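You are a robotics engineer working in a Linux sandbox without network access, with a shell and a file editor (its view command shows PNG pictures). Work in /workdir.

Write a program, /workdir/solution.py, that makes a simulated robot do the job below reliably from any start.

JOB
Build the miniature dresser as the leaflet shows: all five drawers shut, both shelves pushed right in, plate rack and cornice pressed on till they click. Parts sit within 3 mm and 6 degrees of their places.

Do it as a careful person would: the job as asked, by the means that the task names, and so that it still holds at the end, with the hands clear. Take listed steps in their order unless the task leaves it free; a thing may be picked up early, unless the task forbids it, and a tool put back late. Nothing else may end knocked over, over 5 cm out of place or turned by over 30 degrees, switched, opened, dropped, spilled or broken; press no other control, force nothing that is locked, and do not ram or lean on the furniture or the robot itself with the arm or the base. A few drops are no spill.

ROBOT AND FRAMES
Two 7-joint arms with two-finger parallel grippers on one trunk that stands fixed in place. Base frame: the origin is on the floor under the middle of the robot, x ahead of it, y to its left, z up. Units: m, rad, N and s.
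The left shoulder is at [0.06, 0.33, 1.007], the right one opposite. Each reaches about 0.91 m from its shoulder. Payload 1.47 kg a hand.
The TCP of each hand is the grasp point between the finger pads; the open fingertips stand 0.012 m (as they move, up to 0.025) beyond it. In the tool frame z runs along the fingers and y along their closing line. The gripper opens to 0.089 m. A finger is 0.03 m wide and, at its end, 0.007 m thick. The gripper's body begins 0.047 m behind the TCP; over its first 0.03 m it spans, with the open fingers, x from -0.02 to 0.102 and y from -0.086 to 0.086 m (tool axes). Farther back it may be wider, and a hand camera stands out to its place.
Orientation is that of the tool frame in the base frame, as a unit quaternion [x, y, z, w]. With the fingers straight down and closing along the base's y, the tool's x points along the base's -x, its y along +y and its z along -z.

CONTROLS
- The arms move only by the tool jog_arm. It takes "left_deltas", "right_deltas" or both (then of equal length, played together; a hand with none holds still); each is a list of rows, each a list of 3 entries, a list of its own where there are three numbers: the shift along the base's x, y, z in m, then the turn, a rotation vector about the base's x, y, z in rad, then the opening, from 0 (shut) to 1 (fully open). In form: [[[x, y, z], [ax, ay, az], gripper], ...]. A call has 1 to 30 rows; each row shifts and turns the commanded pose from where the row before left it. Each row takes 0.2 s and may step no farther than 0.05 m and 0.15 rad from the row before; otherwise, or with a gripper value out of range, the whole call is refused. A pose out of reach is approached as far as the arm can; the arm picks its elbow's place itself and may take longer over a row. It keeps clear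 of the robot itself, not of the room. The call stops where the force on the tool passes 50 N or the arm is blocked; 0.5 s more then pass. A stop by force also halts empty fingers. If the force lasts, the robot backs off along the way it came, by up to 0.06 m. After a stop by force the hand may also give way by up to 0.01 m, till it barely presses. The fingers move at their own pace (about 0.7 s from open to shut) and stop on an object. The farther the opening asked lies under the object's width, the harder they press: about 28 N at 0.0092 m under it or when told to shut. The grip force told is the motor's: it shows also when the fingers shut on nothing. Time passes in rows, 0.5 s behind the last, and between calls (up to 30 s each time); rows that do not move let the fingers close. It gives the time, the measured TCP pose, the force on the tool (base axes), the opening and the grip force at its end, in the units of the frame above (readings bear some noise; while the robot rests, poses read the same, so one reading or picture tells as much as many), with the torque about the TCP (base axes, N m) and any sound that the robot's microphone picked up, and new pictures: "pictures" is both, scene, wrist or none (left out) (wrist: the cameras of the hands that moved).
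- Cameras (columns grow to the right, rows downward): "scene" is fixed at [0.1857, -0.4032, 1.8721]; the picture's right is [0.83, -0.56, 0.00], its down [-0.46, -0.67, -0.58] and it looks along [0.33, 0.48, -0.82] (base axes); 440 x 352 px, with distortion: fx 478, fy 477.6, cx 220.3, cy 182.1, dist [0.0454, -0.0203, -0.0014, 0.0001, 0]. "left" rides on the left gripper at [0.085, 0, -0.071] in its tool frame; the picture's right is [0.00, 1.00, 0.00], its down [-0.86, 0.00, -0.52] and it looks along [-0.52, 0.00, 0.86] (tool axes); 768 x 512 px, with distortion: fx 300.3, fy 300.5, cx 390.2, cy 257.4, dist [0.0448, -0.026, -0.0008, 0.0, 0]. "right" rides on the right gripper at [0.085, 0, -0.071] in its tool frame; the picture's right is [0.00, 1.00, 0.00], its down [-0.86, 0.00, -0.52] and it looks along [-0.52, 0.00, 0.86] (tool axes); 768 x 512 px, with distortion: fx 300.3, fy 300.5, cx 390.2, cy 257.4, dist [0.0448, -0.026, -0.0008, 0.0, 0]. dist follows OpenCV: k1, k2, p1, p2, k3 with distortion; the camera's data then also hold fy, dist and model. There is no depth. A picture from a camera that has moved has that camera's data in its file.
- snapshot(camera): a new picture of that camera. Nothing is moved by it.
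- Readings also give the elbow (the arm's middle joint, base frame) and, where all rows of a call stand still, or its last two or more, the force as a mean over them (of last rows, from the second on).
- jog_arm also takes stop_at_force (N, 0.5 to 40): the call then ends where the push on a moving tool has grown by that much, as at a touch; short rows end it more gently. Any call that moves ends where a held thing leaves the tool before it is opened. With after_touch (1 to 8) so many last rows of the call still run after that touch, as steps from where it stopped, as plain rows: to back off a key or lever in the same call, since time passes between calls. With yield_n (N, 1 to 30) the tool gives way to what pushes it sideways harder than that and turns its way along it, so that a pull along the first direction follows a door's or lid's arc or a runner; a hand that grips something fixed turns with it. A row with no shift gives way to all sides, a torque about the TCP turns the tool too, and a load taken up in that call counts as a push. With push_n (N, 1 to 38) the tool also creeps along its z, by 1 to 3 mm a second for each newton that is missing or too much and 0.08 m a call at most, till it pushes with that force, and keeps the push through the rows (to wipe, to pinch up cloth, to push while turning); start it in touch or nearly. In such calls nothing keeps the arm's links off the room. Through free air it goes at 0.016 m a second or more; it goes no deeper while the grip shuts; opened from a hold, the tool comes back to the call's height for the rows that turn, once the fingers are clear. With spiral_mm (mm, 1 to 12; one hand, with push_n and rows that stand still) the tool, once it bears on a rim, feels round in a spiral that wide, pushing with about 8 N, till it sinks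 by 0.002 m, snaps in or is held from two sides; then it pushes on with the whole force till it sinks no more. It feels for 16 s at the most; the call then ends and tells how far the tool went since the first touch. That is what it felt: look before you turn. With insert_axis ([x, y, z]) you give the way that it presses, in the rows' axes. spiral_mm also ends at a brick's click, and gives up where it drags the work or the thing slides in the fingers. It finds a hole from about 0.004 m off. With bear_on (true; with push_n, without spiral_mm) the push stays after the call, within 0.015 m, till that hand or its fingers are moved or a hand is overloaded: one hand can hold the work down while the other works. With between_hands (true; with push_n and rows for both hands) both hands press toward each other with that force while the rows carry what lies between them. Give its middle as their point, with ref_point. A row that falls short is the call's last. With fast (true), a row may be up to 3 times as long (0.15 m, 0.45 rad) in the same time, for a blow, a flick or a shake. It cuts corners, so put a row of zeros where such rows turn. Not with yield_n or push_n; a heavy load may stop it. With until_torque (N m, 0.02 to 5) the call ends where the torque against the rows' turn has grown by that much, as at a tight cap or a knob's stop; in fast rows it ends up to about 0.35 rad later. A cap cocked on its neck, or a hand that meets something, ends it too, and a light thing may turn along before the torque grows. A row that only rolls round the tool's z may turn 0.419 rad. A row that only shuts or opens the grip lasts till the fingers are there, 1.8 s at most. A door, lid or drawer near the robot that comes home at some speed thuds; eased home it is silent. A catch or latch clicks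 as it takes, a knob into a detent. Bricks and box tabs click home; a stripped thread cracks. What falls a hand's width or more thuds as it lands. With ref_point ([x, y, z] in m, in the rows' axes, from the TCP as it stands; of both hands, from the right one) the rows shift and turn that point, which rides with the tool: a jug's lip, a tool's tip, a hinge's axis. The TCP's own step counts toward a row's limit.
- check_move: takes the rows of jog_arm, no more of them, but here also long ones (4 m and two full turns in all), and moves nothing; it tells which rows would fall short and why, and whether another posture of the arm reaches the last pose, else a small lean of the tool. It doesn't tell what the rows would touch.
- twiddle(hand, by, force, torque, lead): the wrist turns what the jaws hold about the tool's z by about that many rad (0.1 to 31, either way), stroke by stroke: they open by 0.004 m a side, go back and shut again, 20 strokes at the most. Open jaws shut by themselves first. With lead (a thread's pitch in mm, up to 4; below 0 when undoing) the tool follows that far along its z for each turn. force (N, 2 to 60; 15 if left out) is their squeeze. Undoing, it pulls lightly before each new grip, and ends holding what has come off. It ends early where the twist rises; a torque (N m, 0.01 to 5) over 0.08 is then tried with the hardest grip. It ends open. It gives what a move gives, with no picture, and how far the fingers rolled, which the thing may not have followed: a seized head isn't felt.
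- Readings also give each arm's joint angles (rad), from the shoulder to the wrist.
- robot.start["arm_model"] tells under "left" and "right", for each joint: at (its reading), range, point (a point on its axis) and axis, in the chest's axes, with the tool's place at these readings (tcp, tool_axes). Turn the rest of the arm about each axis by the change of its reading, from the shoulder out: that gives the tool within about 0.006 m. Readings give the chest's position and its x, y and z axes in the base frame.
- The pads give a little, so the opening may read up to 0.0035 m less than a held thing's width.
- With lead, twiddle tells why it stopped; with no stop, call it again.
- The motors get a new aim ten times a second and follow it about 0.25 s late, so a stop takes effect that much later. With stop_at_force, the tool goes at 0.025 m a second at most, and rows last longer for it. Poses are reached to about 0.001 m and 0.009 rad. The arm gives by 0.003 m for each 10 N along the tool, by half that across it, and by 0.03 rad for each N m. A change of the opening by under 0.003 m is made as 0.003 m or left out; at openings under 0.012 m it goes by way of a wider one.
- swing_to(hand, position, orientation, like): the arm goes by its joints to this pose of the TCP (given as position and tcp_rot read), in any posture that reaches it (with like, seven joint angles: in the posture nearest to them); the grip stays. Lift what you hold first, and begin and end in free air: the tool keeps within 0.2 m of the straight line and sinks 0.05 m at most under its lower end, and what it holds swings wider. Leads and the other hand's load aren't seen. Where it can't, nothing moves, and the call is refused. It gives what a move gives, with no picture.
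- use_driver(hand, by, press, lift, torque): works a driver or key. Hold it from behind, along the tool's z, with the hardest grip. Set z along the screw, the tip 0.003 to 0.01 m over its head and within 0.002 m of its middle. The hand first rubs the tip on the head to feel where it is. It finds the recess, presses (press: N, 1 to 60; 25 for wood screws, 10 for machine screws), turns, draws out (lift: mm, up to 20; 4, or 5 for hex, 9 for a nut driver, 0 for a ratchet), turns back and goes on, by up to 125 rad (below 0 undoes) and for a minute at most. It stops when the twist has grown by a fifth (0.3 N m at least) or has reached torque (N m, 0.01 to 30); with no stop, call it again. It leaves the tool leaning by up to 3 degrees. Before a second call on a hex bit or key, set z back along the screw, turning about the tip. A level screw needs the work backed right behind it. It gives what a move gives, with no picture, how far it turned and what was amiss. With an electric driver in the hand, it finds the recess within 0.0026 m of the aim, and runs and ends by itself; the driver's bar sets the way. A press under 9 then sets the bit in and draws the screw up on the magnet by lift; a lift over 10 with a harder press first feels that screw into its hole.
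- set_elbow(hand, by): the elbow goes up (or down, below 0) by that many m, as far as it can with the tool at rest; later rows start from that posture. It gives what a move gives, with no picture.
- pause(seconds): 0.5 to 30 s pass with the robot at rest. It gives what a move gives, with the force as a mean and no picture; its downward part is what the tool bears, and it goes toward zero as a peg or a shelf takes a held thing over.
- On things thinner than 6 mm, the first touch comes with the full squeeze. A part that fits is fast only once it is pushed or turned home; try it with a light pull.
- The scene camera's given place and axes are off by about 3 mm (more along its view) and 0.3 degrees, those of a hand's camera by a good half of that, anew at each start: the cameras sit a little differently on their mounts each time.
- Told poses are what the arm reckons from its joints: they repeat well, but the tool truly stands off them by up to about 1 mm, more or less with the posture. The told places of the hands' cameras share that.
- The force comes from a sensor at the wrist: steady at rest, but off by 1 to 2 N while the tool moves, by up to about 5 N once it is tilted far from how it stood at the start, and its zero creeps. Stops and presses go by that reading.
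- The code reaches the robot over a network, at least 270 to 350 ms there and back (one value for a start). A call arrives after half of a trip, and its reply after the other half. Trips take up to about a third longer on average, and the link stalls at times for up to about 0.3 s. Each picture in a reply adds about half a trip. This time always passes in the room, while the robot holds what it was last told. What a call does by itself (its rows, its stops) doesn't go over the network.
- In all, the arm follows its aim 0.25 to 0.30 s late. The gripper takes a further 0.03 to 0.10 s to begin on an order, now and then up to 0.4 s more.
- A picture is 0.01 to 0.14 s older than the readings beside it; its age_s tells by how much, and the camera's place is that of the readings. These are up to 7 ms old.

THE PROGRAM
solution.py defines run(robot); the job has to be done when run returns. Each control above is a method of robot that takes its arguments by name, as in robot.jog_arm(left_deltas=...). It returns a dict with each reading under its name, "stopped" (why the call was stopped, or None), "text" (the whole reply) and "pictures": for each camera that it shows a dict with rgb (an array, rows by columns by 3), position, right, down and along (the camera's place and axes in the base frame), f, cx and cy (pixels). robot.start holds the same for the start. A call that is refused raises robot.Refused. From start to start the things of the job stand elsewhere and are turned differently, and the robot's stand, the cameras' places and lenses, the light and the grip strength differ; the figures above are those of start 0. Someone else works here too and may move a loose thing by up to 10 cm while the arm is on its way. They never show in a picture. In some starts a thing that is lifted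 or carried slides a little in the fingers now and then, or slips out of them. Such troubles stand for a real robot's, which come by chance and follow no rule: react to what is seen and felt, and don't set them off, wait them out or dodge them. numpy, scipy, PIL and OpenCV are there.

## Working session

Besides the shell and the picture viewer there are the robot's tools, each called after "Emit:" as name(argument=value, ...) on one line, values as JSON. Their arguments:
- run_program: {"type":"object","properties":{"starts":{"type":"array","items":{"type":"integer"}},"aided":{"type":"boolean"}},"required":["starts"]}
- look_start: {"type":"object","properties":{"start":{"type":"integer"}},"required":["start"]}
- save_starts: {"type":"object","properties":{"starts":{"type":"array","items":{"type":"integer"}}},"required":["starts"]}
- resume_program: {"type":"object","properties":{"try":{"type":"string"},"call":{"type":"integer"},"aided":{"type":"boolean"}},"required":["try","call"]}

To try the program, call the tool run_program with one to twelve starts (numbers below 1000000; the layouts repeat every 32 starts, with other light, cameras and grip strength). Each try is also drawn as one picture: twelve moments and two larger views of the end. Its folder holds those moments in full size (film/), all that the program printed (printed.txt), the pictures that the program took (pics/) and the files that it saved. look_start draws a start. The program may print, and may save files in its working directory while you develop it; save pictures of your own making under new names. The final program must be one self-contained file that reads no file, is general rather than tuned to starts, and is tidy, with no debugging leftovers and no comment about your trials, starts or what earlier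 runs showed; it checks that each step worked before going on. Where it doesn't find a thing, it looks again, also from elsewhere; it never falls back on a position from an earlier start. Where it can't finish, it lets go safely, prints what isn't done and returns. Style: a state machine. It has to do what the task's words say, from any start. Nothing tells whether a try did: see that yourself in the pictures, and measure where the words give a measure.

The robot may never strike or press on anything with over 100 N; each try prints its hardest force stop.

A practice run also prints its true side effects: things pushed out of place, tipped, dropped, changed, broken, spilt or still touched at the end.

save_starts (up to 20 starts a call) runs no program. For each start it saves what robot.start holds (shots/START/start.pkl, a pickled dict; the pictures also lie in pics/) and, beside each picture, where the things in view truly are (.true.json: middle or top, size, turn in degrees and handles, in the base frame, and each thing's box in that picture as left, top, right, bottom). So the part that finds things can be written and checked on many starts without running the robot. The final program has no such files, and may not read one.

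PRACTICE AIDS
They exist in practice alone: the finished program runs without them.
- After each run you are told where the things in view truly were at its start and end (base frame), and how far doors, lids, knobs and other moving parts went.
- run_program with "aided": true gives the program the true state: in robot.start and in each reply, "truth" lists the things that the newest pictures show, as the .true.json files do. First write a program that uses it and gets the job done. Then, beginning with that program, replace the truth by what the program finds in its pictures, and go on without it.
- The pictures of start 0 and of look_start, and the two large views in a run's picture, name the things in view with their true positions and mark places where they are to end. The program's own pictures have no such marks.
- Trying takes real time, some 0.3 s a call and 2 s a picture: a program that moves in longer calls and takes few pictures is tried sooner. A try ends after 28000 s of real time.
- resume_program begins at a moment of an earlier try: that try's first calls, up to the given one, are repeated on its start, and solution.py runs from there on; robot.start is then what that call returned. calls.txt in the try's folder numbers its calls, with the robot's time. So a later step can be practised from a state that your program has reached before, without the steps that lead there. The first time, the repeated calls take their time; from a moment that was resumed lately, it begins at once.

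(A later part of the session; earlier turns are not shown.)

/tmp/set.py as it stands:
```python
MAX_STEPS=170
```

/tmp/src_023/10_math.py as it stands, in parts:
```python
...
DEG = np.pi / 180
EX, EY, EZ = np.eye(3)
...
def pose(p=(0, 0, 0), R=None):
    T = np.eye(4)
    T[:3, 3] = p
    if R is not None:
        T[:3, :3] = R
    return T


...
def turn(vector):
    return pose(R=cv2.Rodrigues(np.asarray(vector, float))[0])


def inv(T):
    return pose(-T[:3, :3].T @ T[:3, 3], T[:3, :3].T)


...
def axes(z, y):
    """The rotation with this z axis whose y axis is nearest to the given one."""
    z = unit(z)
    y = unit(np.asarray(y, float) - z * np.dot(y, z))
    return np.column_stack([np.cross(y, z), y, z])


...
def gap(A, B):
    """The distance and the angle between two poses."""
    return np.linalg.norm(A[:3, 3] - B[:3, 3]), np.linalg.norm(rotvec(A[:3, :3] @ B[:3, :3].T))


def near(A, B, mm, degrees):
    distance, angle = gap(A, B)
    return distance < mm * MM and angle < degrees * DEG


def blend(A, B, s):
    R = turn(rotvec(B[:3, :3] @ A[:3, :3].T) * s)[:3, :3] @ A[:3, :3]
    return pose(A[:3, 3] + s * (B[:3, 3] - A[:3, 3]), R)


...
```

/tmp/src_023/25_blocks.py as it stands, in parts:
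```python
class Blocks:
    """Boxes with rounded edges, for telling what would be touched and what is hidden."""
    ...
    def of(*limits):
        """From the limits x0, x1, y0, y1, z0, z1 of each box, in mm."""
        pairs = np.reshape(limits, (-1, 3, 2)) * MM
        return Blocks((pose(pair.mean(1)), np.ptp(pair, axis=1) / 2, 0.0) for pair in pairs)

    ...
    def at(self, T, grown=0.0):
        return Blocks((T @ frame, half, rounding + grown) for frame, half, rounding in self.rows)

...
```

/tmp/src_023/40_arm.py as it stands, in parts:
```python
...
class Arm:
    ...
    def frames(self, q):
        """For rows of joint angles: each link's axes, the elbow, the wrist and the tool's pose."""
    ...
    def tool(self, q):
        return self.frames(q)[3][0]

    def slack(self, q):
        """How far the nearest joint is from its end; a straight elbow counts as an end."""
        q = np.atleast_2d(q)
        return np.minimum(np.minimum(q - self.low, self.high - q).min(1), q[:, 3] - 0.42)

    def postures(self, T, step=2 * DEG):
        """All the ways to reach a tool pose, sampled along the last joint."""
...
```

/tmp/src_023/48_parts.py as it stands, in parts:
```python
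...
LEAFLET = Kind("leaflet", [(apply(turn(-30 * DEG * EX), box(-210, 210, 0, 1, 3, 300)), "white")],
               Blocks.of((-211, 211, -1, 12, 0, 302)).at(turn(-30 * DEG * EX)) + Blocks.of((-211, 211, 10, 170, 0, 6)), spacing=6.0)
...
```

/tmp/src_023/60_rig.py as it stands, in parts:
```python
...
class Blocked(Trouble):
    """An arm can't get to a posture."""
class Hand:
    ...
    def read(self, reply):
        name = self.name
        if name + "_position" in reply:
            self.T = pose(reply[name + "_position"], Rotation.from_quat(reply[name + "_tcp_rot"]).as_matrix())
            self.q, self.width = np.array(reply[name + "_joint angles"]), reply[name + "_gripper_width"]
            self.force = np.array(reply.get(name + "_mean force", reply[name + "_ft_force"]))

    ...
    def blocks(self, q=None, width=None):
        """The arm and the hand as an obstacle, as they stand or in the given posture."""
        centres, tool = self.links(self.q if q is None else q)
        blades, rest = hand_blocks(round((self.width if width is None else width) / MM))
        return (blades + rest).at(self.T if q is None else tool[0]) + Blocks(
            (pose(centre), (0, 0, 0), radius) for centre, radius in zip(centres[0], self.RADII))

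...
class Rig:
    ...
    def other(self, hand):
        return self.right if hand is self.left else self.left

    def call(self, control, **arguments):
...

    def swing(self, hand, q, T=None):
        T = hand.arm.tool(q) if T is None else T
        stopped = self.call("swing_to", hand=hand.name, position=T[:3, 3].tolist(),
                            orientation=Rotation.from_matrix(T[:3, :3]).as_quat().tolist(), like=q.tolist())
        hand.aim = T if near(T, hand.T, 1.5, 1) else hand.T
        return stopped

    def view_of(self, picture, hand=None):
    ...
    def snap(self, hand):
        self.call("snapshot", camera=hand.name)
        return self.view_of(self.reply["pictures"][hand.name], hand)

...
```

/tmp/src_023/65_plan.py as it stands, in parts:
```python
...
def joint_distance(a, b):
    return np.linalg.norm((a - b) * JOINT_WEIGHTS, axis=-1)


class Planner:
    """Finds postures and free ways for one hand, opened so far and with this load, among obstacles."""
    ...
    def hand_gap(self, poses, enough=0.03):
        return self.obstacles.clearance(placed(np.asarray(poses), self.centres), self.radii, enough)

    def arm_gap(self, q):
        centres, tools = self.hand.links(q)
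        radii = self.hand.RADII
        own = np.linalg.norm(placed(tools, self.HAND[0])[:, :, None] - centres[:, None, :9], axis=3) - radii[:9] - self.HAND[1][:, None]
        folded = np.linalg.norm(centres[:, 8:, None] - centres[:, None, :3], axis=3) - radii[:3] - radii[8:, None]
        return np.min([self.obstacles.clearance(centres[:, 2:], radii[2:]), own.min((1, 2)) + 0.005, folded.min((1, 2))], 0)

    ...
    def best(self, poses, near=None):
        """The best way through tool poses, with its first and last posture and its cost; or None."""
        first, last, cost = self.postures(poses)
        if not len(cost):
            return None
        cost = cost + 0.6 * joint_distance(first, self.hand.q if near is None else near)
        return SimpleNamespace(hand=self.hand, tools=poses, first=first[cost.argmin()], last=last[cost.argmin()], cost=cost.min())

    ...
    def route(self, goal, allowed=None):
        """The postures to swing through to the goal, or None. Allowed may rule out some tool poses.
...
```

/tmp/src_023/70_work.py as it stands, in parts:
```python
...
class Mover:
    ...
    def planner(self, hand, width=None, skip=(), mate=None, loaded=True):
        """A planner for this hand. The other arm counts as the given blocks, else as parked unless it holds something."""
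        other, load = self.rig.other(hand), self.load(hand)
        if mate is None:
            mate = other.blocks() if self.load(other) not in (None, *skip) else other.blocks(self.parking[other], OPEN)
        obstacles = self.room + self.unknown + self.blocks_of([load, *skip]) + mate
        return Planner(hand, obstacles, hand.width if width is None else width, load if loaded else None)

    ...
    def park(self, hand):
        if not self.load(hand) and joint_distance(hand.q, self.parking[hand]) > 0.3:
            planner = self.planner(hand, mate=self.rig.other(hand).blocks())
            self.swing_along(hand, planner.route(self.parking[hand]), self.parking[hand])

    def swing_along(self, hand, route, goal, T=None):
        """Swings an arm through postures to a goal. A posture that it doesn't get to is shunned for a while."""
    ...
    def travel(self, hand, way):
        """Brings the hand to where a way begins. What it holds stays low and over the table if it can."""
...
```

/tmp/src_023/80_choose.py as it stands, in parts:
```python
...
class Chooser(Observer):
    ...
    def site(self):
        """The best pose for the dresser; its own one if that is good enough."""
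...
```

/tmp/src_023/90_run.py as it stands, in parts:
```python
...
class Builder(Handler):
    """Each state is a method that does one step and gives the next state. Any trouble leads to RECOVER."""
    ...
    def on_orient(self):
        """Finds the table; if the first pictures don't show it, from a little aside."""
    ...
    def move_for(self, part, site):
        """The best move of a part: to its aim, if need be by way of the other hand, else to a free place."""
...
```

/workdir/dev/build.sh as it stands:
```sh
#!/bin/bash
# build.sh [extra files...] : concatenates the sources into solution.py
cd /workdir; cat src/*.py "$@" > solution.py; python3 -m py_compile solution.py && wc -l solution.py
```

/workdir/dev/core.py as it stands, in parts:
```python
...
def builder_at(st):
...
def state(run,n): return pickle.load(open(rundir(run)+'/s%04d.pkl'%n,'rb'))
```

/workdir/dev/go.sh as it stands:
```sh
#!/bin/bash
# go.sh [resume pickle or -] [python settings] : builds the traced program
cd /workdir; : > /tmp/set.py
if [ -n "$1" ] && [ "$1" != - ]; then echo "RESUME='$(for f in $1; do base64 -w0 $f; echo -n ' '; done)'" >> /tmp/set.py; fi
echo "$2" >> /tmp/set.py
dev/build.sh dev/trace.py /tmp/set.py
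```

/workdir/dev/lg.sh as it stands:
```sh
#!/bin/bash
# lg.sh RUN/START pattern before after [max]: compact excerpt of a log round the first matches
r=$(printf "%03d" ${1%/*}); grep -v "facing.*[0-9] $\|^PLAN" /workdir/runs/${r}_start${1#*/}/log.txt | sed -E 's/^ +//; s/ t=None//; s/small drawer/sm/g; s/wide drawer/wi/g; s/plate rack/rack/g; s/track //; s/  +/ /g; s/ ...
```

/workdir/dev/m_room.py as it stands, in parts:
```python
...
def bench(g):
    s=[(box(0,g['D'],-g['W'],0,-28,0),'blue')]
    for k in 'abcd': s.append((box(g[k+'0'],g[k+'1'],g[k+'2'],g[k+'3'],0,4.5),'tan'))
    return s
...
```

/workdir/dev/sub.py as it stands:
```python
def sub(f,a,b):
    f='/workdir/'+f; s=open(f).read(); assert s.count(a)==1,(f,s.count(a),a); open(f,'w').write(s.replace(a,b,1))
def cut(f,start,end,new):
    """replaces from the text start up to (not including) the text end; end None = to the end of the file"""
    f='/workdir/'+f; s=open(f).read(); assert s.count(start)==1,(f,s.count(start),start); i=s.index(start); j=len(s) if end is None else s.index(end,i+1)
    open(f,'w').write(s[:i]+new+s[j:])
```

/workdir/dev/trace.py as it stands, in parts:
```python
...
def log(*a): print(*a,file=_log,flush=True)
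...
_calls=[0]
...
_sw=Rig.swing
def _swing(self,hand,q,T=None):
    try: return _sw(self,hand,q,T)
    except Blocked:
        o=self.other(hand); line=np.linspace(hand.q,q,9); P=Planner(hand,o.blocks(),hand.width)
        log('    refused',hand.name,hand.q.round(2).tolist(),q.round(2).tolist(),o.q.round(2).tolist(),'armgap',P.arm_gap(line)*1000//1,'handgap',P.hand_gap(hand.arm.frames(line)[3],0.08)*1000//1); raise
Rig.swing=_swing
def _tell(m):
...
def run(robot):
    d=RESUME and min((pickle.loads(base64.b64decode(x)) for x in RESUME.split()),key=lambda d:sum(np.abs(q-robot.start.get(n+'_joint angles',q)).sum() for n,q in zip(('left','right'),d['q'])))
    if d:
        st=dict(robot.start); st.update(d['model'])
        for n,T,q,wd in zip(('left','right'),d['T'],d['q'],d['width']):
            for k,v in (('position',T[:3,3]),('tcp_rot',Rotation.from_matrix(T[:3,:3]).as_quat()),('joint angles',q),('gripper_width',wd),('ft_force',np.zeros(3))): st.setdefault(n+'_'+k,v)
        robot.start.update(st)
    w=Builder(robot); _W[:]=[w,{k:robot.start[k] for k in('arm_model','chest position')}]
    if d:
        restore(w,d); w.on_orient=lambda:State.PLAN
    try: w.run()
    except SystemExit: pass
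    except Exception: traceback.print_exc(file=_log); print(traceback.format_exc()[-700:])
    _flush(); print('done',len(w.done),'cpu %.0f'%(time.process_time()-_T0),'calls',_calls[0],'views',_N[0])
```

```bash
cd /workdir; W=170 dev/lg.sh 23/19 "^found \[\]" 14 3 1 | grep -v refused; echo .....; W=170 dev/lg.sh 23/19 "gauge v66" 0 75 1 | grep -v "^RECOV\|^SURV\|^TROUB"
```

```text
RECOVER left wi call 162 t=447.9 cpu 169
DELIVER left wi call 163 t=451.6 cpu 169
move wi l c4.7 pick - g[-0. -5. 33.] o68 table (0.583 007 0.731 y-135 t0) o64
RECOVER left wi call 163 t=451.6 cpu 171
DELIVER left wi call 164 t=455.2 cpu 171
call 166 jog_arm STOP [] {} [([0.2, -0.2, 1.2], 57.5), ([-0.3, 0.1, -0.2], 66.7)]
touch 6 True moved 194.3 short 46.1 [ 0.2 -0.2 1.2]
LOSE wi (0.640 0.203 0.780 y-82 t30) v 40
SURVEY left wi call 168 t=469.6 cpu 171
found []
SURVEY left wi call 173 cpu 181
found [('wi', '(0.607 -0.385 0.763 y-176 t132)', 16)]
FETCH left wi call 190 cpu 227
.....
gauge v66 left wi -0.2
FETCH right wi call 266 cpu 265
move wi r c4.7 pick 0,58,2.36,3.14 g[ 0. 43. -2.] o74 -> l 0,58,3.93,3.14 g[ 0. 16. 35.] at [0.63 0.04 0.88] table (0.548 0.342 0.731 y-135 t0) o74
v67 wi [11.6 4.1 6.0|9.5 9.8 11.0] r0.95 TRUTH off 487mm yaw -62 tilt 144
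FETCH right wi call 270 cpu 280
move wi r c5.1 pick 0,58,2.09,0 g[ 0. 39. -9.] o74 -> l 0,58,3.93,3.14 g[ 0. 16. 35.] at [ 0.63 -0.17 0.88] table (0.548 0.342 0.731 y-135 t0) o74
v68 wi [-0.8 -1.0 2.3|-4.4 -2.5 3.4] r0.80 TRUTH off 486mm yaw -66 tilt 139
FETCH right wi call 272 cpu 290
move wi r c4.9 pick 0,58,2.09,0 g[ 0. 39. -9.] o74 -> l 0,58,3.93,3.14 g[ 0. 16. 35.] at [ 0.63 -0.17 0.88] table (0.548 0.342 0.731 y-135 t0) o74
v69 wi [-1.8 -1.4 -11.5|-6.9 4.1 0.9] r0.82 TRUTH off 496mm yaw -64 tilt 132
FETCH right wi call 274 cpu 301
move wi r c9.7 pick 1,42,2.09,0 g[ 30. 21. -10.] o58 table (0.543 0.317 0.760 y22 t90) o58
v70 wi [-0.1 -0.4 0.6|0.3 0.7 0.5] r0.69 TRUTH off 495mm yaw -64 tilt 133
v71 wi FAILED [0 0 0|0 0 0] r0.29 TRUTH off 495mm yaw -64 tilt 133
LOSE wi (0.601 -0.408 0.759 y-180 t133) v 71
found []
found [('wi', '(0.599 -0.384 0.763 y178 t134)', 15)]
FETCH right wi call 301 cpu 433
move wi r c10.6 pick 1,42,2.36,0 g[32. 21. -9.] o58 table (0.543 0.317 0.760 y19 t90) o58
v81 wi [0.1 1.4 5.6|1.3 0.8 -1.3] r0.78 TRUTH off 488mm yaw -64 tilt 135
v82 wi FAILED [0 0 0|0 0 0] r0.35 TRUTH off 488mm yaw -64 tilt 135
LOSE wi (0.598 -0.401 0.756 y180 t135) v 82
found []
found [('wi', '(0.606 -0.383 0.768 y-176 t132)', 9)]
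FETCH right wi call 334 cpu 536
move wi r c4.5 pick 0,58,2.62,0 g[ 0. 39. 2.] o74 -> l 0,58,4.45,3.14 g[ 0. 1. 33.] at [ 0.63 07 0.87] table (0.548 0.343 0.731 y-135 t0) o74
v92 wi [-0.9 -10.9 -6.9|13.2 4.9 12.4] r0.88 TRUTH off 504mm yaw -67 tilt 146
FETCH right wi call 337 cpu 546
move wi r c7.9 pick 1,42,2.09,0 g[ 22. 21. -10.] o58 table (0.543 0.317 0.760 y19 t90) o58
v93 wi [0.4 -5.0 7.5|-10.2 11.7 4.4] r0.75 TRUTH off 504mm yaw -63 tilt 136
FETCH right wi call 341 cpu 552
move wi r c8.7 pick 1,42,2.09,0 g[ 24. 21. -13.] o58 table (0.543 0.317 0.760 y19 t90) o58
v94 wi [-7.0 -3.7 -3.0|-9.0 -2.0 -1.9] r0.83 TRUTH off 510mm yaw -63 tilt 127
FETCH right wi call 343 cpu 556
move wi r c9.2 pick 1,42,2.09,0 g[ 24. 21. -13.] o58 table (0.543 0.317 0.760 y19 t90) o58
v95 wi [2.0 -3.9 4.1|0.6 0.2 -0.5] r0.79 TRUTH off 509mm yaw -62 tilt 128
v96 wi FAILED [0 0 0|0 0 0] r0.49 TRUTH off 509mm yaw -62 tilt 128
LOSE wi (0.617 -0.421 0.746 y-178 t128) v 96
found []
found [('wi', '(0.608 -0.385 0.762 y-176 t133)', 12)]
FETCH right wi call 376 cpu 626
move wi r c10 pick 1,42,1.83,0 g[ 15. 21. -16.] o52 table (0.540 0.333 0.760 y17 t90) o58
v106 wi FAILED [0 0 0|0 0 0] r0.45 TRUTH off 494mm yaw -60 tilt 133
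LOSE wi (0.610 -0.407 0.759 y-176 t133) v 106
found []
found [('wi', '(0.602 -0.387 0.760 y-177 t125)', 27)]
FETCH right wi call 402 cpu 703
move wi r c10.1 pick 1,42,1.83,0 g[ 15. 21. -16.] o48 table (0.539 0.334 0.760 y16 t90) o58
v116 wi [7.9 -5.7 15.4|7.2 3.4 11.0] r0.67 TRUTH off 487mm yaw -66 tilt 133
FETCH right wi call 408 cpu 707
move wi NONE
LOSE wi (0.598 -0.399 0.739 y178 t133) v 116
found []
found [('wi', '(0.596 -0.384 0.763 y178 t134)', 17)]
FETCH right wi call 429 cpu 762
move wi r c9.3 pick 1,42,2.09,0 g[39. 21. 6.] o52 table (0.543 0.317 0.760 y16 t90) o58
```

```bash
cd /workdir; ls runs/023_start19/s01[5-6]*.pkl; cat > dev/x_refuse.py <<'EOF'
def _xrun(w):
    h=w.hands[0]; q0=h.q.copy(); print('q0',q0.round(2)); R=w.rig.robot
    def go(q,like=True,tag=''):
        T=h.arm.tool(q); a=dict(hand=h.name,position=T[:3,3].tolist(),orientation=Rotation.from_matrix(T[:3,:3]).as_quat().tolist())
        if like: a['like']=q.tolist()
        t0=w.rig.reply.get('time')
        try:
            s=w.rig.call('swing_to',**a); print(tag,'ok',s,'dq',(h.q-q).round(2),'dt',t0 and round(w.rig.reply['time']-t0,1)); return True
        except Blocked as e: print(tag,'REFUSED',str(e)[24:]); return False
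    goals=np.array([[0.66,0.44,-0.6,1.76,-2.55,-0.77,-1.01],[0.46,0.53,-0.69,1.81,-2.26,-0.24,-1.32],[0.25,0.04,-0.28,2.45,-2.73,0.18,-2.66]])
    for n,g in enumerate(goals):
        for f in (1,0.5,0.25,0.1):
            if go(q0+f*(g-q0),True,f'g{n} f{f}'):
                go(q0,True,'  back'); break
    for j in range(7):
        for d in (0.25,-0.25):
            if j in (1,3,5) and h.arm.tool(q0+d*np.eye(7)[j])[2,3]<h.arm.tool(q0)[2,3]-0.03: continue
            if go(q0+d*np.eye(7)[j],True,f'j{j} {d}'): go(q0,True,'  back')
    print(w.rig.reply['text'][:900])
Builder.run=_xrun
EOF
dev/go.sh runs/023_start19/s0159.pkl "$(cat dev/x_refuse.py)"; sed -n 155,165p runs/023_start19/calls.txt
```

```text
runs/023_start19/s0157.pkl
runs/023_start19/s0159.pkl
runs/023_start19/s0160.pkl
runs/023_start19/s0161.pkl
runs/023_start19/s0162.pkl
runs/023_start19/s0163.pkl
runs/023_start19/s0164.pkl
runs/023_start19/s0168.pkl
2910 solution.py
155 423.1 s jog_arm
156 424.4 s jog_arm
157 424.8 s snapshot
158 429.5 s swing_to
159 433.7 s swing_to
160 440.1 s jog_arm
161 444.8 s jog_arm
162 447.9 s jog_arm
163 451.6 s jog_arm
164 455.2 s jog_arm
165 462.8 s jog_arm
```

Emit:
resume_program(try="023_start19", call=159, aided=true)

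```text
start 19: the program ran to its end; ended at 484 s after 33 calls; force stops 0; side effects: dresser wide is still touched; picture: runs/024_start19/film.png
truly, at the start (base frame, m): dresser base middle [0.521, 0.025, 0.765], turned -83.0 degrees; small dresser drawer middle [0.715, 0.366, 0.738], turned -18.0 degrees; small dresser drawer middle [0.637, 0.234, 0.738], turned 125.0 degrees; small dresser drawer middle [0.624, 0.161, 0.738], turned 88.0 degrees; wide dresser drawer middle [0.544, 0.244, 0.743], turned 121.0 degrees; wide dresser drawer middle [0.541, 0.153, 0.743], turned 24.0 degrees; dresser shelf middle [0.612, -0.166, 0.748], turned -88.0 degrees; dresser shelf middle [0.659, -0.165, 0.748], turned -90.0 degrees; plate rack middle [0.697, 0.033, 0.744], turned 116.0 degrees; dresser cornice middle [0.523, -0.207, 0.739], turned 67.0 degrees
truly, at the end (base frame, m): dresser base middle [0.575, 0.1, 0.765], turned -125.0 degrees; small dresser drawer middle [0.715, 0.366, 0.738], turned -18.0 degrees; small dresser drawer middle [0.637, 0.234, 0.738], turned 125.0 degrees; small dresser drawer middle [0.701, 0.19, 0.738], turned -135.0 degrees; wide dresser drawer middle [0.648, 0.202, 0.842], turned -82.0 degrees; wide dresser drawer middle [0.595, 0.365, 0.743], turned -90.0 degrees; dresser shelf middle [0.612, -0.166, 0.748], turned -88.0 degrees; dresser shelf middle [0.659, -0.165, 0.748], turned -90.0 degrees; plate rack middle [0.697, 0.033, 0.744], turned 116.0 degrees; dresser cornice middle [0.523, -0.207, 0.739], turned 67.0 degrees; dresser leaflet middle [0.879, 0.116, 0.863], turned -90.0 degrees
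truly, parts that move: door turns from 0 (shut) to 100 (open) degrees: 0 at the start, 0 to 0 on the way, -0 at the end
02 -0.    0.02  0.    0.    0.   -0.01] dt 1.5
  back ok None dq [-0.01  0.    0.01  0.    0.01  0.01 -0.01] dt 1.5
j0 -0.25 ok None dq [-0.    0.    0.01 -0.    0.01  0.   -0.02] dt 2.2
  back ok None dq [-0.01 -0.    0.02  0.    0.01  0.01 -0.02] dt 1.4
j1 -0.25 ok None dq [-0.02  0.    0.02 -0.    0.    0.01  0.  ] dt 2.2
  back ok None dq [-0.03 -0.    0.03  0.    0.    0.01 -0.  ] dt 2.1
j2 0.25 ok None dq [-0.01  0.    0.    0.   -0.    0.    0.01] dt 2.1
  back ok None dq [-0.02  0.    0.02  0.    0.    0.01 -0.  ] dt 2.1
j2 -0.25 ok None dq [-0.02 -0.    0.02  0.    0.01  0.   -0.01] dt 1.3
  back ok None dq [-0.01 -0.    0.02  0.    0.01  0.01 -0.01] dt 1.5
j3 -0.25 ok None dq [-0.02  0.    0.03  0.   -0.    0.01  0.  ] dt 1.3
  back ok None dq [-0.02  0.    0.03  0.    0.    0.01 -0.01] dt 1.4
j4 0.25 ok None dq [-0.04 -0.    0.05 -0.   -0.    0.02 -0.  ] dt 1.3
  back ok None dq [-0.03  0.    0.03  0.    0.    0.01 -0.01] dt 2.3
j4 -0.25 ok None dq [-0.02 -0.    0.02  0.    0.    0.01 -0.01] dt 1.3
  back ok None dq [-0.03 -0.    0.03  0.   -0.    0.   -0.  ] dt 1.3
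j5 0.25 ok None dq [-0.   -0.   -0.    0.   -0.   -0.    0.01] dt 1.3
  back ok None dq [-0.03 -0.    0.04  0.   -0.    0.01 -0.  ] dt 1.3
j5 -0.25 ok None dq [-0.01 -0.    0.01  0.    0.01  0.01 -0.02] dt 1.4
  back ok None dq [ 0.01  0.   -0.02  0.    0.01 -0.   -0.01] dt 1.4
j6 0.25 ok None dq [ 0.    0.   -0.01  0.   -0.   -0.01  0.  ] dt 1.3
  back ok None dq [ 0.01  0.   -0.01  0.   -0.01 -0.01  0.  ] dt 1.4
j6 -0.25 ok None dq [ 0.02  0.   -0.02  0.   -0.01 -0.    0.01] dt 1.3
  back ok None dq [ 0.01  0.   -0.01  0.   -0.   -0.01  0.  ] dt 1.4
time: 483.5
left_position: [0.6185, 0.1974, 0.8499]
left_tcp_rot: [-0.049, 0.923, 0.065, 0.375]
left_ft_force: [0.2, -0.5, 0.4]
left_ft_torque: [0.07, 0.06, 0.09]
left_gripper_width: 0.0575
left_gripper_force: 27.4
left_joint angles: [0.393, 0.309, -0.161, 2.161, -1.712, 0.286, -1.166]
left_elbow: [0.1908, 0.2848, 1.27]
right_position: [0.3601, -0.2497, 1.1201]
right_tcp_rot: [0.001, 1.0, 0.002, 0.0]
right_ft_force: [-0.2, 0.1, -0.2]
right_ft_torque: [-0.01, -0.04, 0.02]
right_gripper_width: 0.0667
right_gripper_force: 0.1
right_joint angles: [0.843, -0.607, -0.387, 2.096, -0.215, 1.616, -2.63]
right_elbow: [-0.0098, -0.438, 1.275]
chest position: [0.0001, 0.0002, 1.0071]
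chest axes: [[1.0, 0.0, 0.0], [0.0, 1.0, -0.0001], [0.0, 0.0001, 1.0]]
hardest press of base, trunk or arm so far: 39 N
stops so far: 1
done 0 cpu 0 calls 189 views 0
```

```bash
cd /workdir; head -22 runs/024_start19/printed.txt | cut -c1-250
```

```text
q0 [ 0.39  0.31 -0.15  2.16 -1.71  0.3  -1.17]
g0 f1 REFUSED  (it found no way there; nothing moved)
g0 f0.5 ok None dq [-0.04 -0.    0.04  0.   -0.    0.01 -0.01] dt 2.0
  back ok None dq [-0.01  0.    0.01  0.   -0.01 -0.01  0.  ] dt 1.7
g1 f1 REFUSED  (it found no way there; nothing moved)
g1 f0.5 ok None dq [-0.02 -0.    0.02  0.    0.04  0.01 -0.04] dt 1.7
  back ok None dq [-0.01  0.    0.01  0.   -0.01 -0.    0.  ] dt 1.4
g2 f1 REFUSED  (it found no way there; nothing moved)
g2 f0.5 ok None dq [-0.01 -0.    0.01  0.   -0.01 -0.    0.  ] dt 2.9
  back ok None dq [-0.02 -0.    0.02  0.   -0.01  0.    0.  ] dt 2.5
j0 0.25 ok None dq [-0.02 -0.    0.02  0.    0.    0.   -0.01] dt 1.5
  back ok None dq [-0.01  0.    0.01  0.    0.01  0.01 -0.01] dt 1.5
j0 -0.25 ok None dq [-0.    0.    0.01 -0.    0.01  0.   -0.02] dt 2.2
  back ok None dq [-0.01 -0.    0.02  0.    0.01  0.01 -0.02] dt 1.4
j1 -0.25 ok None dq [-0.02  0.    0.02 -0.    0.    0.01  0.  ] dt 2.2
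  back ok None dq [-0.03 -0.    0.03  0.    0.    0.01 -0.  ] dt 2.1
j2 0.25 ok None dq [-0.01  0.    0.    0.   -0.    0.    0.01] dt 2.1
  back ok None dq [-0.02  0.    0.02  0.    0.    0.01 -0.  ] dt 2.1
j2 -0.25 ok None dq [-0.02 -0.    0.02  0.    0.01  0.   -0.01] dt 1.3
  back ok None dq [-0.01 -0.    0.02  0.    0.01  0.01 -0.01] dt 1.5
j3 -0.25 ok None dq [-0.02  0.    0.03  0.   -0.    0.01  0.  ] dt 1.3
  back ok None dq [-0.02  0.    0.03  0.    0.    0.01 -0.01] dt 1.4
```

```bash
cd /workdir; cat > dev/x_refuse.py <<'EOF'
def _xrun(w):
    h=w.hands[0]; q0=h.q.copy()
    def go(q):
        T=h.arm.tool(q); a=dict(hand=h.name,position=T[:3,3].tolist(),orientation=Rotation.from_matrix(T[:3,:3]).as_quat().tolist(),like=q.tolist())
        try: w.rig.call('swing_to',**a); return True
        except Blocked as e: return False
    def halves(a,b,depth=0):
        if go(b): return 'k%.2f'%joint_distance(h.q,b)
        if depth>3: return 'X'
        one=halves(a,(a+b)/2,depth+1)
        return '(%s %s)'%(one,'-' if 'X' in one else halves((a+b)/2,b,depth+1))
    goals=np.array([[0.66,0.44,-0.6,1.76,-2.55,-0.77,-1.01],[0.46,0.53,-0.69,1.81,-2.26,-0.24,-1.32],[0.25,0.04,-0.28,2.45,-2.73,0.18,-2.66],[0.8,0.43,-0.13,1.8,0.15,-0.04,1.25],[0.14,0.7,-0.12,1.41,0.1,0.99,2.36]])
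    for n,g in enumerate(goals):
        for f in np.arange(1,0,-0.05):
            if go(q0+f*(g-q0)): break
        print(n,'largest f %.2f'%f,'back',halves(h.q.copy(),q0),'halves',halves(q0,g),'back',halves(h.q.copy(),q0))
Builder.run=_xrun
EOF
dev/go.sh runs/023_start19/s0159.pkl "$(cat dev/x_refuse.py)"
```

```text
2907 solution.py
```

Emit:
resume_program(try="023_start19", call=159, aided=true)

```text
start 19: the program ran to its end; ended at 537 s after 80 calls; force stops 0; side effects: dresser wide is still touched; picture: runs/025_start19/film.png
truly, at the start (base frame, m): dresser base middle [0.521, 0.025, 0.765], turned -83.0 degrees; small dresser drawer middle [0.715, 0.366, 0.738], turned -18.0 degrees; small dresser drawer middle [0.637, 0.234, 0.738], turned 125.0 degrees; small dresser drawer middle [0.624, 0.161, 0.738], turned 88.0 degrees; wide dresser drawer middle [0.544, 0.244, 0.743], turned 121.0 degrees; wide dresser drawer middle [0.541, 0.153, 0.743], turned 24.0 degrees; dresser shelf middle [0.612, -0.166, 0.748], turned -88.0 degrees; dresser shelf middle [0.659, -0.165, 0.748], turned -90.0 degrees; plate rack middle [0.697, 0.033, 0.744], turned 116.0 degrees; dresser cornice middle [0.523, -0.207, 0.739], turned 67.0 degrees
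truly, at the end (base frame, m): dresser base middle [0.575, 0.1, 0.765], turned -125.0 degrees; small dresser drawer middle [0.715, 0.366, 0.738], turned -18.0 degrees; small dresser drawer middle [0.637, 0.234, 0.738], turned 125.0 degrees; small dresser drawer middle [0.701, 0.19, 0.738], turned -135.0 degrees; wide dresser drawer middle [0.649, 0.203, 0.84], turned -82.0 degrees; wide dresser drawer middle [0.595, 0.365, 0.743], turned -90.0 degrees; dresser shelf middle [0.612, -0.166, 0.748], turned -88.0 degrees; dresser shelf middle [0.659, -0.165, 0.748], turned -90.0 degrees; plate rack middle [0.697, 0.033, 0.744], turned 116.0 degrees; dresser cornice middle [0.523, -0.207, 0.739], turned 67.0 degrees; dresser leaflet middle [0.879, 0.116, 0.863], turned -90.0 degrees
truly, parts that move: door lever turns from 0 (shut) to 40 (open) degrees: -0 at the start, -0 to -0 on the way, -0 at the end
0 largest f 0.50 back k0.02 halves (k0.02 k0.02) back (k0.03 k0.02)
1 largest f 0.85 back k0.03 halves (k0.04 k0.01) back (k0.04 k0.01)
2 largest f 0.70 back k0.01 halves (k0.01 k0.10) back (k0.08 k0.04)
3 largest f 0.35 back k0.01 halves ((k0.07 k0.05) k0.01) back (k0.01 (k0.03 k0.02))
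4 largest f 0.80 back k0.04 halves (k0.05 k0.05) back (k0.01 k0.01)
done 0 cpu 0 calls 191 views 0
```

```bash
cd /workdir; sed -n 484,493p runs/023_start12/calls.txt; cat > /tmp/t.py <<'EOF'
exec(open('/workdir/dev/core.py').read())
st=state('23/12',486); w=builder_at(st); h=w.hands[0]
w.hands[1].shunned=[np.array(x) for x in ([0.69, 0.82, -0.74, 1.47, -0.6, 0.07, -0.35],[0.68, 0.8, -0.71, 1.48, -0.62, 0.09, -0.35],[0.68, 0.8, -0.71, 1.48, -0.62, 0.09, -0.35],[0.69, 0.78, -0.73, 1.45, -0.66, 0.08, -0.31])]
part=[p for p in w.parts if p.hand][0]; part.tries=13
m=w.move_for(part,w.site()); print(m.cost,m.drop.aim.poses[-1][:3,3],m.drop.way.first.round(2)); print('now',h.q.round(2))
def swing(hand,q,T=None):
    line=np.linspace(hand.q,q,9); P=w.planner(hand,mate=w.rig.other(hand).blocks())
    print(hand.name,q.round(2),'armgap',(P.arm_gap(line)*1000).round(),hand.arm.tool(q)[:3,3].round(2)); hand.q=q; hand.T=hand.arm.tool(q)
w.rig.swing=swing
w.glide=lambda *a:False
w.travel(h,m.drop.way)
EOF
python3 /tmp/t.py
```

```text
484 1105.9 s jog_arm
485 1108.2 s jog_arm
486 1108.6 s snapshot
487 1119.1 s swing_to
488 1122.8 s swing_to
489 1128.4 s swing_to
490 1130.0 s swing_to
491 1136.4 s swing_to
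492 1147.9 s swing_to
493 1149.7 s swing_to
1.6441056762044945 [0.6267 0.2373 0.736 ] [ 1.35  1.43 -0.92  2.56  0.38 -1.2   1.17]
now [ 1.19  0.76 -0.24  1.79 -2.05  1.03  1.91]
right [ 0.99  0.04 -0.85  2.03 -0.85  0.22 -0.1 ] armgap [50. 50. 50. 50. 50. 50. 50. 50. 50.] [ 0.69 -0.23  1.1 ]
right [ 1.23 -0.73 -0.6   2.08 -0.39  1.69 -2.43] armgap [50. 50. 50. 50. 50. 50. 50. 50. 50.] [ 0.36 -0.25  1.12]
left [ 1.1   0.35 -0.39  1.99 -1.66  0.35  2.21] armgap [50. 50. 50. 50. 50. 50. 50. 50. 50.] [ 0.55 -0.08  0.92]
left [ 1.11  0.48 -0.58  2.02 -1.06 -0.06  2.27] armgap [50. 50. 50. 50. 50. 50. 50. 50. 50.] [ 0.57 -0.07  0.88]
left [ 1.16  0.96 -0.83  1.94 -0.5  -1.56  0.91] armgap [50. 50. 50. 50. 50. 50. 50. 45. 33.] [ 0.5  -0.13  0.98]
left [ 1.05  1.05 -0.82  2.12  0.19 -1.31  1.03] armgap [33. 35. 37. 39. 41. 43. 45. 47. 49.] [0.66 0.09 0.94]
left [ 0.93  1.14 -0.81  2.3   0.89 -1.06  1.15] armgap [49. 50. 50. 50. 50. 50. 50. 50. 50.] [0.63 0.41 0.91]
left [ 1.35  1.43 -0.92  2.56  0.38 -1.2   1.17] armgap [50. 50. 50. 50. 50. 50. 50. 50. 50.] [0.56 0.24 0.8 ]
```

```bash
cd /workdir; cat > /tmp/t.py <<'EOF'
exec(open('/workdir/dev/core.py').read())
st=state('23/19',159); w=builder_at(st); h=w.hands[0]; q0=h.q; part=[p for p in w.parts if p.hand][0]
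goals=np.array([[0.66,0.44,-0.6,1.76,-2.55,-0.77,-1.01],[0.46,0.53,-0.69,1.81,-2.26,-0.24,-1.32],[0.25,0.04,-0.28,2.45,-2.73,0.18,-2.66],[0.8,0.43,-0.13,1.8,0.15,-0.04,1.25],[0.14,0.7,-0.12,1.41,0.1,0.99,2.36]])
np.set_printoptions(precision=0)
for g,f0 in zip(goals,(0.5,0.85,0.7,0.35,0.8)):
    for f in (f0,f0+0.05):
        line=np.linspace(q0,q0+f*(g-q0),11); T=h.arm.frames(line)[3]; P=T@part.T
        tilt=np.degrees(np.arccos(np.clip(P[:,2,2],-1,1))); tz=np.degrees(np.arccos(-T[:,2,2]))
        up=T[:,2,:3]; d0=np.degrees(np.arccos(np.clip(up@up[0],-1,1)))
        sl=[gap(T[i],blend(T[0],T[-1],i/10))[1]/DEG for i in range(11)]
        print('f%.2f'%f,'parttilt',tilt[::2],'tooltilt',tz[::2],'up change',d0[::2],'slerp %.0f'%max(sl),'z',(T[::2,2,3]-T[0,2,3])*1000)
EOF
python3 /tmp/t.py
```

```text
f0.50 parttilt [30. 30. 29. 28. 27. 25.] tooltilt [45. 45. 44. 43. 42. 40.] up change [0. 1. 2. 3. 4. 6.] slerp 2 z [ 0.  7. 13. 18. 22. 25.]
f0.55 parttilt [30. 30. 29. 28. 26. 23.] tooltilt [45. 45. 44. 43. 41. 39.] up change [0. 1. 2. 3. 4. 7.] slerp 3 z [ 0.  8. 14. 20. 23. 26.]
f0.85 parttilt [30. 31. 31. 32. 32. 32.] tooltilt [45. 46. 46. 46. 45. 44.] up change [ 0.  2.  6. 10. 14. 19.] slerp 3 z [ 0.  4.  7. 10. 13. 17.]
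f0.90 parttilt [30. 31. 31. 32. 32. 32.] tooltilt [45. 46. 46. 46. 45. 43.] up change [ 0.  3.  6. 10. 15. 21.] slerp 3 z [ 0.  4.  7. 10. 14. 19.]
f0.70 parttilt [30. 33. 37. 42. 47. 51.] tooltilt [45. 46. 47. 48. 48. 48.] up change [ 0. 13. 26. 38. 50. 61.] slerp 1 z [0. 3. 5. 6. 6. 6.]
f0.75 parttilt [30. 33. 38. 43. 48. 53.] tooltilt [45. 46. 47. 48. 48. 48.] up change [ 0. 14. 27. 41. 53. 65.] slerp 1 z [0. 3. 5. 6. 6. 5.]
f0.35 parttilt [30. 28. 29. 32. 37. 42.] tooltilt [45. 43. 42. 41. 40. 40.] up change [ 0. 12. 25. 37. 48. 59.] slerp 2 z [ 0.  6. 13. 22. 32. 43.]
f0.40 parttilt [30. 28. 30. 34. 39. 45.] tooltilt [45. 43. 42. 41. 40. 40.] up change [ 0. 14. 28. 42. 54. 66.] slerp 2 z [ 0.  7. 16. 26. 38. 51.]
f0.80 parttilt [30. 34. 42. 46. 43. 32.] tooltilt [45. 45. 43. 37. 28. 17.] up change [ 0. 29. 55. 71. 73. 60.] slerp 178 z [ 0. 17. 24. 23. 14.  4.]
f0.85 parttilt [30. 34. 42. 46. 41. 27.] tooltilt [45. 45. 42. 36. 26. 13.] up change [ 0. 31. 58. 73. 71. 55.] slerp 177 z [ 0. 18. 25. 22. 12.  1.]
```

```bash
cd /workdir; cat > /tmp/e.py <<'EOF'
import sys; sys.path.insert(0,'/workdir/dev')
from sub import *
sub('src/60_rig.py','''    def swing(self, hand, q, T=None):
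        T = hand.arm.tool(q) if T is None else T
        stopped = self.call("swing_to", hand=hand.name, position=T[:3, 3].tolist(),
                            orientation=Rotation.from_matrix(T[:3, :3]).as_quat().tolist(), like=q.tolist())
        hand.aim = T if near(T, hand.T, 1.5, 1) else hand.T
        return stopped
''','''    def swing(self, hand, q, T=None, splits=2):
        """Swings an arm to a posture; in two halves if the robot finds no way there at once."""
        T = hand.arm.tool(q) if T is None else T
        try:
            stopped = self.call("swing_to", hand=hand.name, position=T[:3, 3].tolist(),
                                orientation=Rotation.from_matrix(T[:3, :3]).as_quat().tolist(), like=q.tolist())
        except Blocked:
            if not splits:
                raise
            return self.swing(hand, (hand.q + q) / 2, None, splits - 1) or self.swing(hand, q, T, splits - 1)
        hand.aim = T if near(T, hand.T, 1.5, 1) else hand.T
        if not stopped and joint_distance(hand.q, q) > 0.6:
            raise Blocked(f"the {hand.name} arm has taken another posture")
        return stopped
''')
cut('dev/trace.py','def _swing(self,hand','Rig.swing=_swing','''def _swing(self,hand,q,T=None,splits=2):
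    q0=hand.q; n=_calls[0]
    try: r=_sw(self,hand,q,T,splits)
    except Blocked as e:
        o=self.other(hand); line=np.linspace(hand.q,q,9); P=Planner(hand,o.blocks(),hand.width)
        log('    refused',hand.name,q0.round(2).tolist(),q.round(2).tolist(),o.q.round(2).tolist(),'armgap',P.arm_gap(line).min()*1000//1,'handgap',P.hand_gap(hand.arm.frames(line)[3],0.08).min()*1000//1,'now',hand.q.round(2).tolist(),str(e)[:30]); raise
    if _calls[0]>n+1 or joint_distance(hand.q,q)>0.2: log('    swing',hand.name,'calls',_calls[0]-n,'len %.2f dev %.2f'%(joint_distance(q0,q),joint_distance(hand.q,q)),q0.round(2).tolist(),q.round(2).tolist())
    return r
''')
sub('dev/trace.py',"""'views',_N[0])""","""'views',_N[0],[l[-8:] for l in w.rig.reply['text'].split('\\n') if 'hardest' in l])""")
EOF
python3 /tmp/e.py; cat > dev/x_arm.py <<'EOF'
def _xrun(w):
    w.on_orient(); rng=np.random.default_rng(1)
    w.unknown=Blocks.of((0,600,-1400,100,0,130)).at(w.bench.T)+Blocks.of((-1000,600,-50,200,-730,1500)).at(w.bench.T)+LEAFLET.blocks.at(w.leaflet.T,0.06)
    for cam,hand,s,count in ((w.hands[1],w.hands[0],1,30),(w.hands[0],w.hands[1],-1,22)):
        w.park(hand)
        eye=np.array([0.6,-0.42 if s>0 else 0.27,1.22]); target=np.array([0.3,0.18 if s>0 else -0.33,1.17]); best=None
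        for roll in range(0,360,30):
            for dz in (0,0.05,-0.05):
                T=pose(eye+EZ*dz,axes(target-eye,-EZ))@turn(EZ*roll*DEG)@turn(-EX*10*DEG)@inv(cam.mount)
                way=w.planner(cam).best([T])
                if way and w.planner(cam).hand_gap([T])[0]>0.02 and (not best or way.cost<best.cost): best=way
        w.travel(cam,best); n=0
        for _ in range(3000):
            T=pose(rng.uniform((0.2,-0.05 if s>0 else -0.6,0.95),(0.7,0.28 if s>0 else -0.15,1.5)),Rotation.random(random_state=rng).as_matrix())
            P=w.planner(hand,mate=cam.blocks().at(np.eye(4),0.08))
            if P.hand_gap([T])[0]<0.029: continue
            q=hand.arm.postures(T,10*DEG); q=q[hand.arm.slack(q)>0.25]
            q=q[P.arm_gap(q)>0.03] if len(q) else q
            q=q[joint_distance(q,hand.q)<3]
            if not len(q): continue
            q=q[rng.integers(len(q))]
            try: w.swing_along(hand,P.route(q),q)
            except Trouble as e: print(e); continue
            w.snap(cam); n+=1
            if n==count: break
        print(hand.name,n,_N[0])
Builder.run=_xrun
EOF
dev/go.sh - "$(cat dev/x_arm.py)"
```

```text
2927 solution.py
```

Emit:
run_program(starts=[2], aided=true)

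```text
start 2: the program ran to its end; ended at 158 s after 56 calls; force stops 0; side effects: none; picture: runs/026_start2/film.png
truly, at the start (base frame, m): dresser base middle [0.676, 0.045, 0.765], turned 6.0 degrees; small dresser drawer middle [0.679, 0.34, 0.738], turned -92.0 degrees; small dresser drawer middle [0.672, 0.231, 0.738], turned 153.0 degrees; small dresser drawer middle [0.728, 0.154, 0.738], turned 4.0 degrees; wide dresser drawer middle [0.588, 0.329, 0.743], turned -88.0 degrees; wide dresser drawer middle [0.6, 0.147, 0.743], turned -109.0 degrees; dresser shelf middle [0.601, -0.165, 0.748], turned -90.0 degrees; dresser shelf middle [0.659, -0.165, 0.748], turned -90.0 degrees; plate rack middle [0.74, -0.165, 0.787], turned -90.0 degrees; dresser cornice middle [0.551, -0.099, 0.739], turned -92.0 degrees; door lever middle [0.339, 0.522, 1.021], turned to -0.0 degrees (shut 0.0, open 40.0); eared end slat middle [0.626, -0.319, 0.744], turned -90.0 degrees; eared end slat middle [0.626, -0.355, 0.744], turned -90.0 degrees; eared end slat middle [0.626, -0.391, 0.744], turned -90.0 degrees
truly, at the end (base frame, m): dresser base middle [0.676, 0.045, 0.765], turned 6.0 degrees; small dresser drawer middle [0.679, 0.34, 0.738], turned -92.0 degrees; small dresser drawer middle [0.672, 0.231, 0.738], turned 153.0 degrees; small dresser drawer middle [0.728, 0.154, 0.738], turned 4.0 degrees; wide dresser drawer middle [0.588, 0.329, 0.743], turned -88.0 degrees; wide dresser drawer middle [0.6, 0.147, 0.743], turned -109.0 degrees; dresser shelf middle [0.601, -0.165, 0.748], turned -90.0 degrees; dresser shelf middle [0.659, -0.165, 0.748], turned -90.0 degrees; plate rack middle [0.74, -0.165, 0.787], turned -90.0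 degrees; dresser cornice middle [0.551, -0.099, 0.739], turned -92.0 degrees; door middle [0.05, 0.522, 0.999], turned to -0.0 degrees (shut 0.0, open 100.0); door lever middle [0.339, 0.522, 1.021], turned to -0.0 degrees (shut 0.0, open 40.0)
truly, parts that move: door lever turns from 0 (shut) to 40 (open) degrees: -0 at the start, -0 to -0 on the way, -0 at the end; door turns from 0 (shut) to 100 (open) degrees: 0 at the start, 0 to 0 on the way, -0 at the end
rm has no free way
the left arm has no free way
the left arm has no free way
the left arm has no free way
the left arm has no free way
the left arm has no free way
the left arm has no free way
the left arm has no free way
the left arm has no free way
the left arm has no free way
the left arm has no free way
the left arm has no free way
the left arm has no free way
the left arm has no free way
the left arm has no free way
the left arm has no free way
the left arm has no free way
the left arm has no free way
the left arm has no free way
the left arm has no free way
the left arm has no free way
the left arm has no free way
the left arm has no free way
the left arm has no free way
the left arm has no free way
the left arm has no free way
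the left arm has no free way
the left arm has no free way
the left arm has no free way
the left arm has no free way
the left arm has no free way
the left arm has no free way
the left arm has no free way
the left arm has no free way
the left arm has no free way
the left arm has no free way
the left arm has no free way
the left arm has no free way
the left arm has no free way
the left arm has no free way
the left arm has no free way
the left arm has no free way
the left arm has no free way
the left arm has no free way
the left arm has no free way
the left arm has no free way
the left arm has no free way
the left arm has no free way
the left arm has no free way
the left arm has no free way
the left arm has no free way
the left arm has no free way
the left arm has no free way
the left arm has no free way
the left arm has no free way
the left arm has no free way
the left arm has no free way
the left arm has no free way
the left arm has no free way
the left arm has no free way
the left arm has no free way
the left arm has no free way
the left arm has no free way
the left arm has no free way
the left arm has no free way
the left arm has no free way
the left arm has no free way
the left arm has no free way
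left 12 12
Traceback (most recent call last):
  File "solution.py", line 2897, in run
    try: w.run()
         ~~~~~^^
  File "solution.py", line 2912, in _xrun
    w.travel(cam,best); n=0
    ~~~~~~~~^^^^^^^^^^
  File "solution.py", line 1461, in travel
    self.make_way(hand, way)
    ~~~~~~~~~~~~~^^^^^^^^^^^
  File "solution.py", line 1419, in make_way
    ahead = np.linspace(way.first, way.last, 4)
                        ^^^^^^^^^
AttributeError: 'NoneType' object has no attribute 'first'

done 0 cpu 1010 calls 56 views 12 []
```

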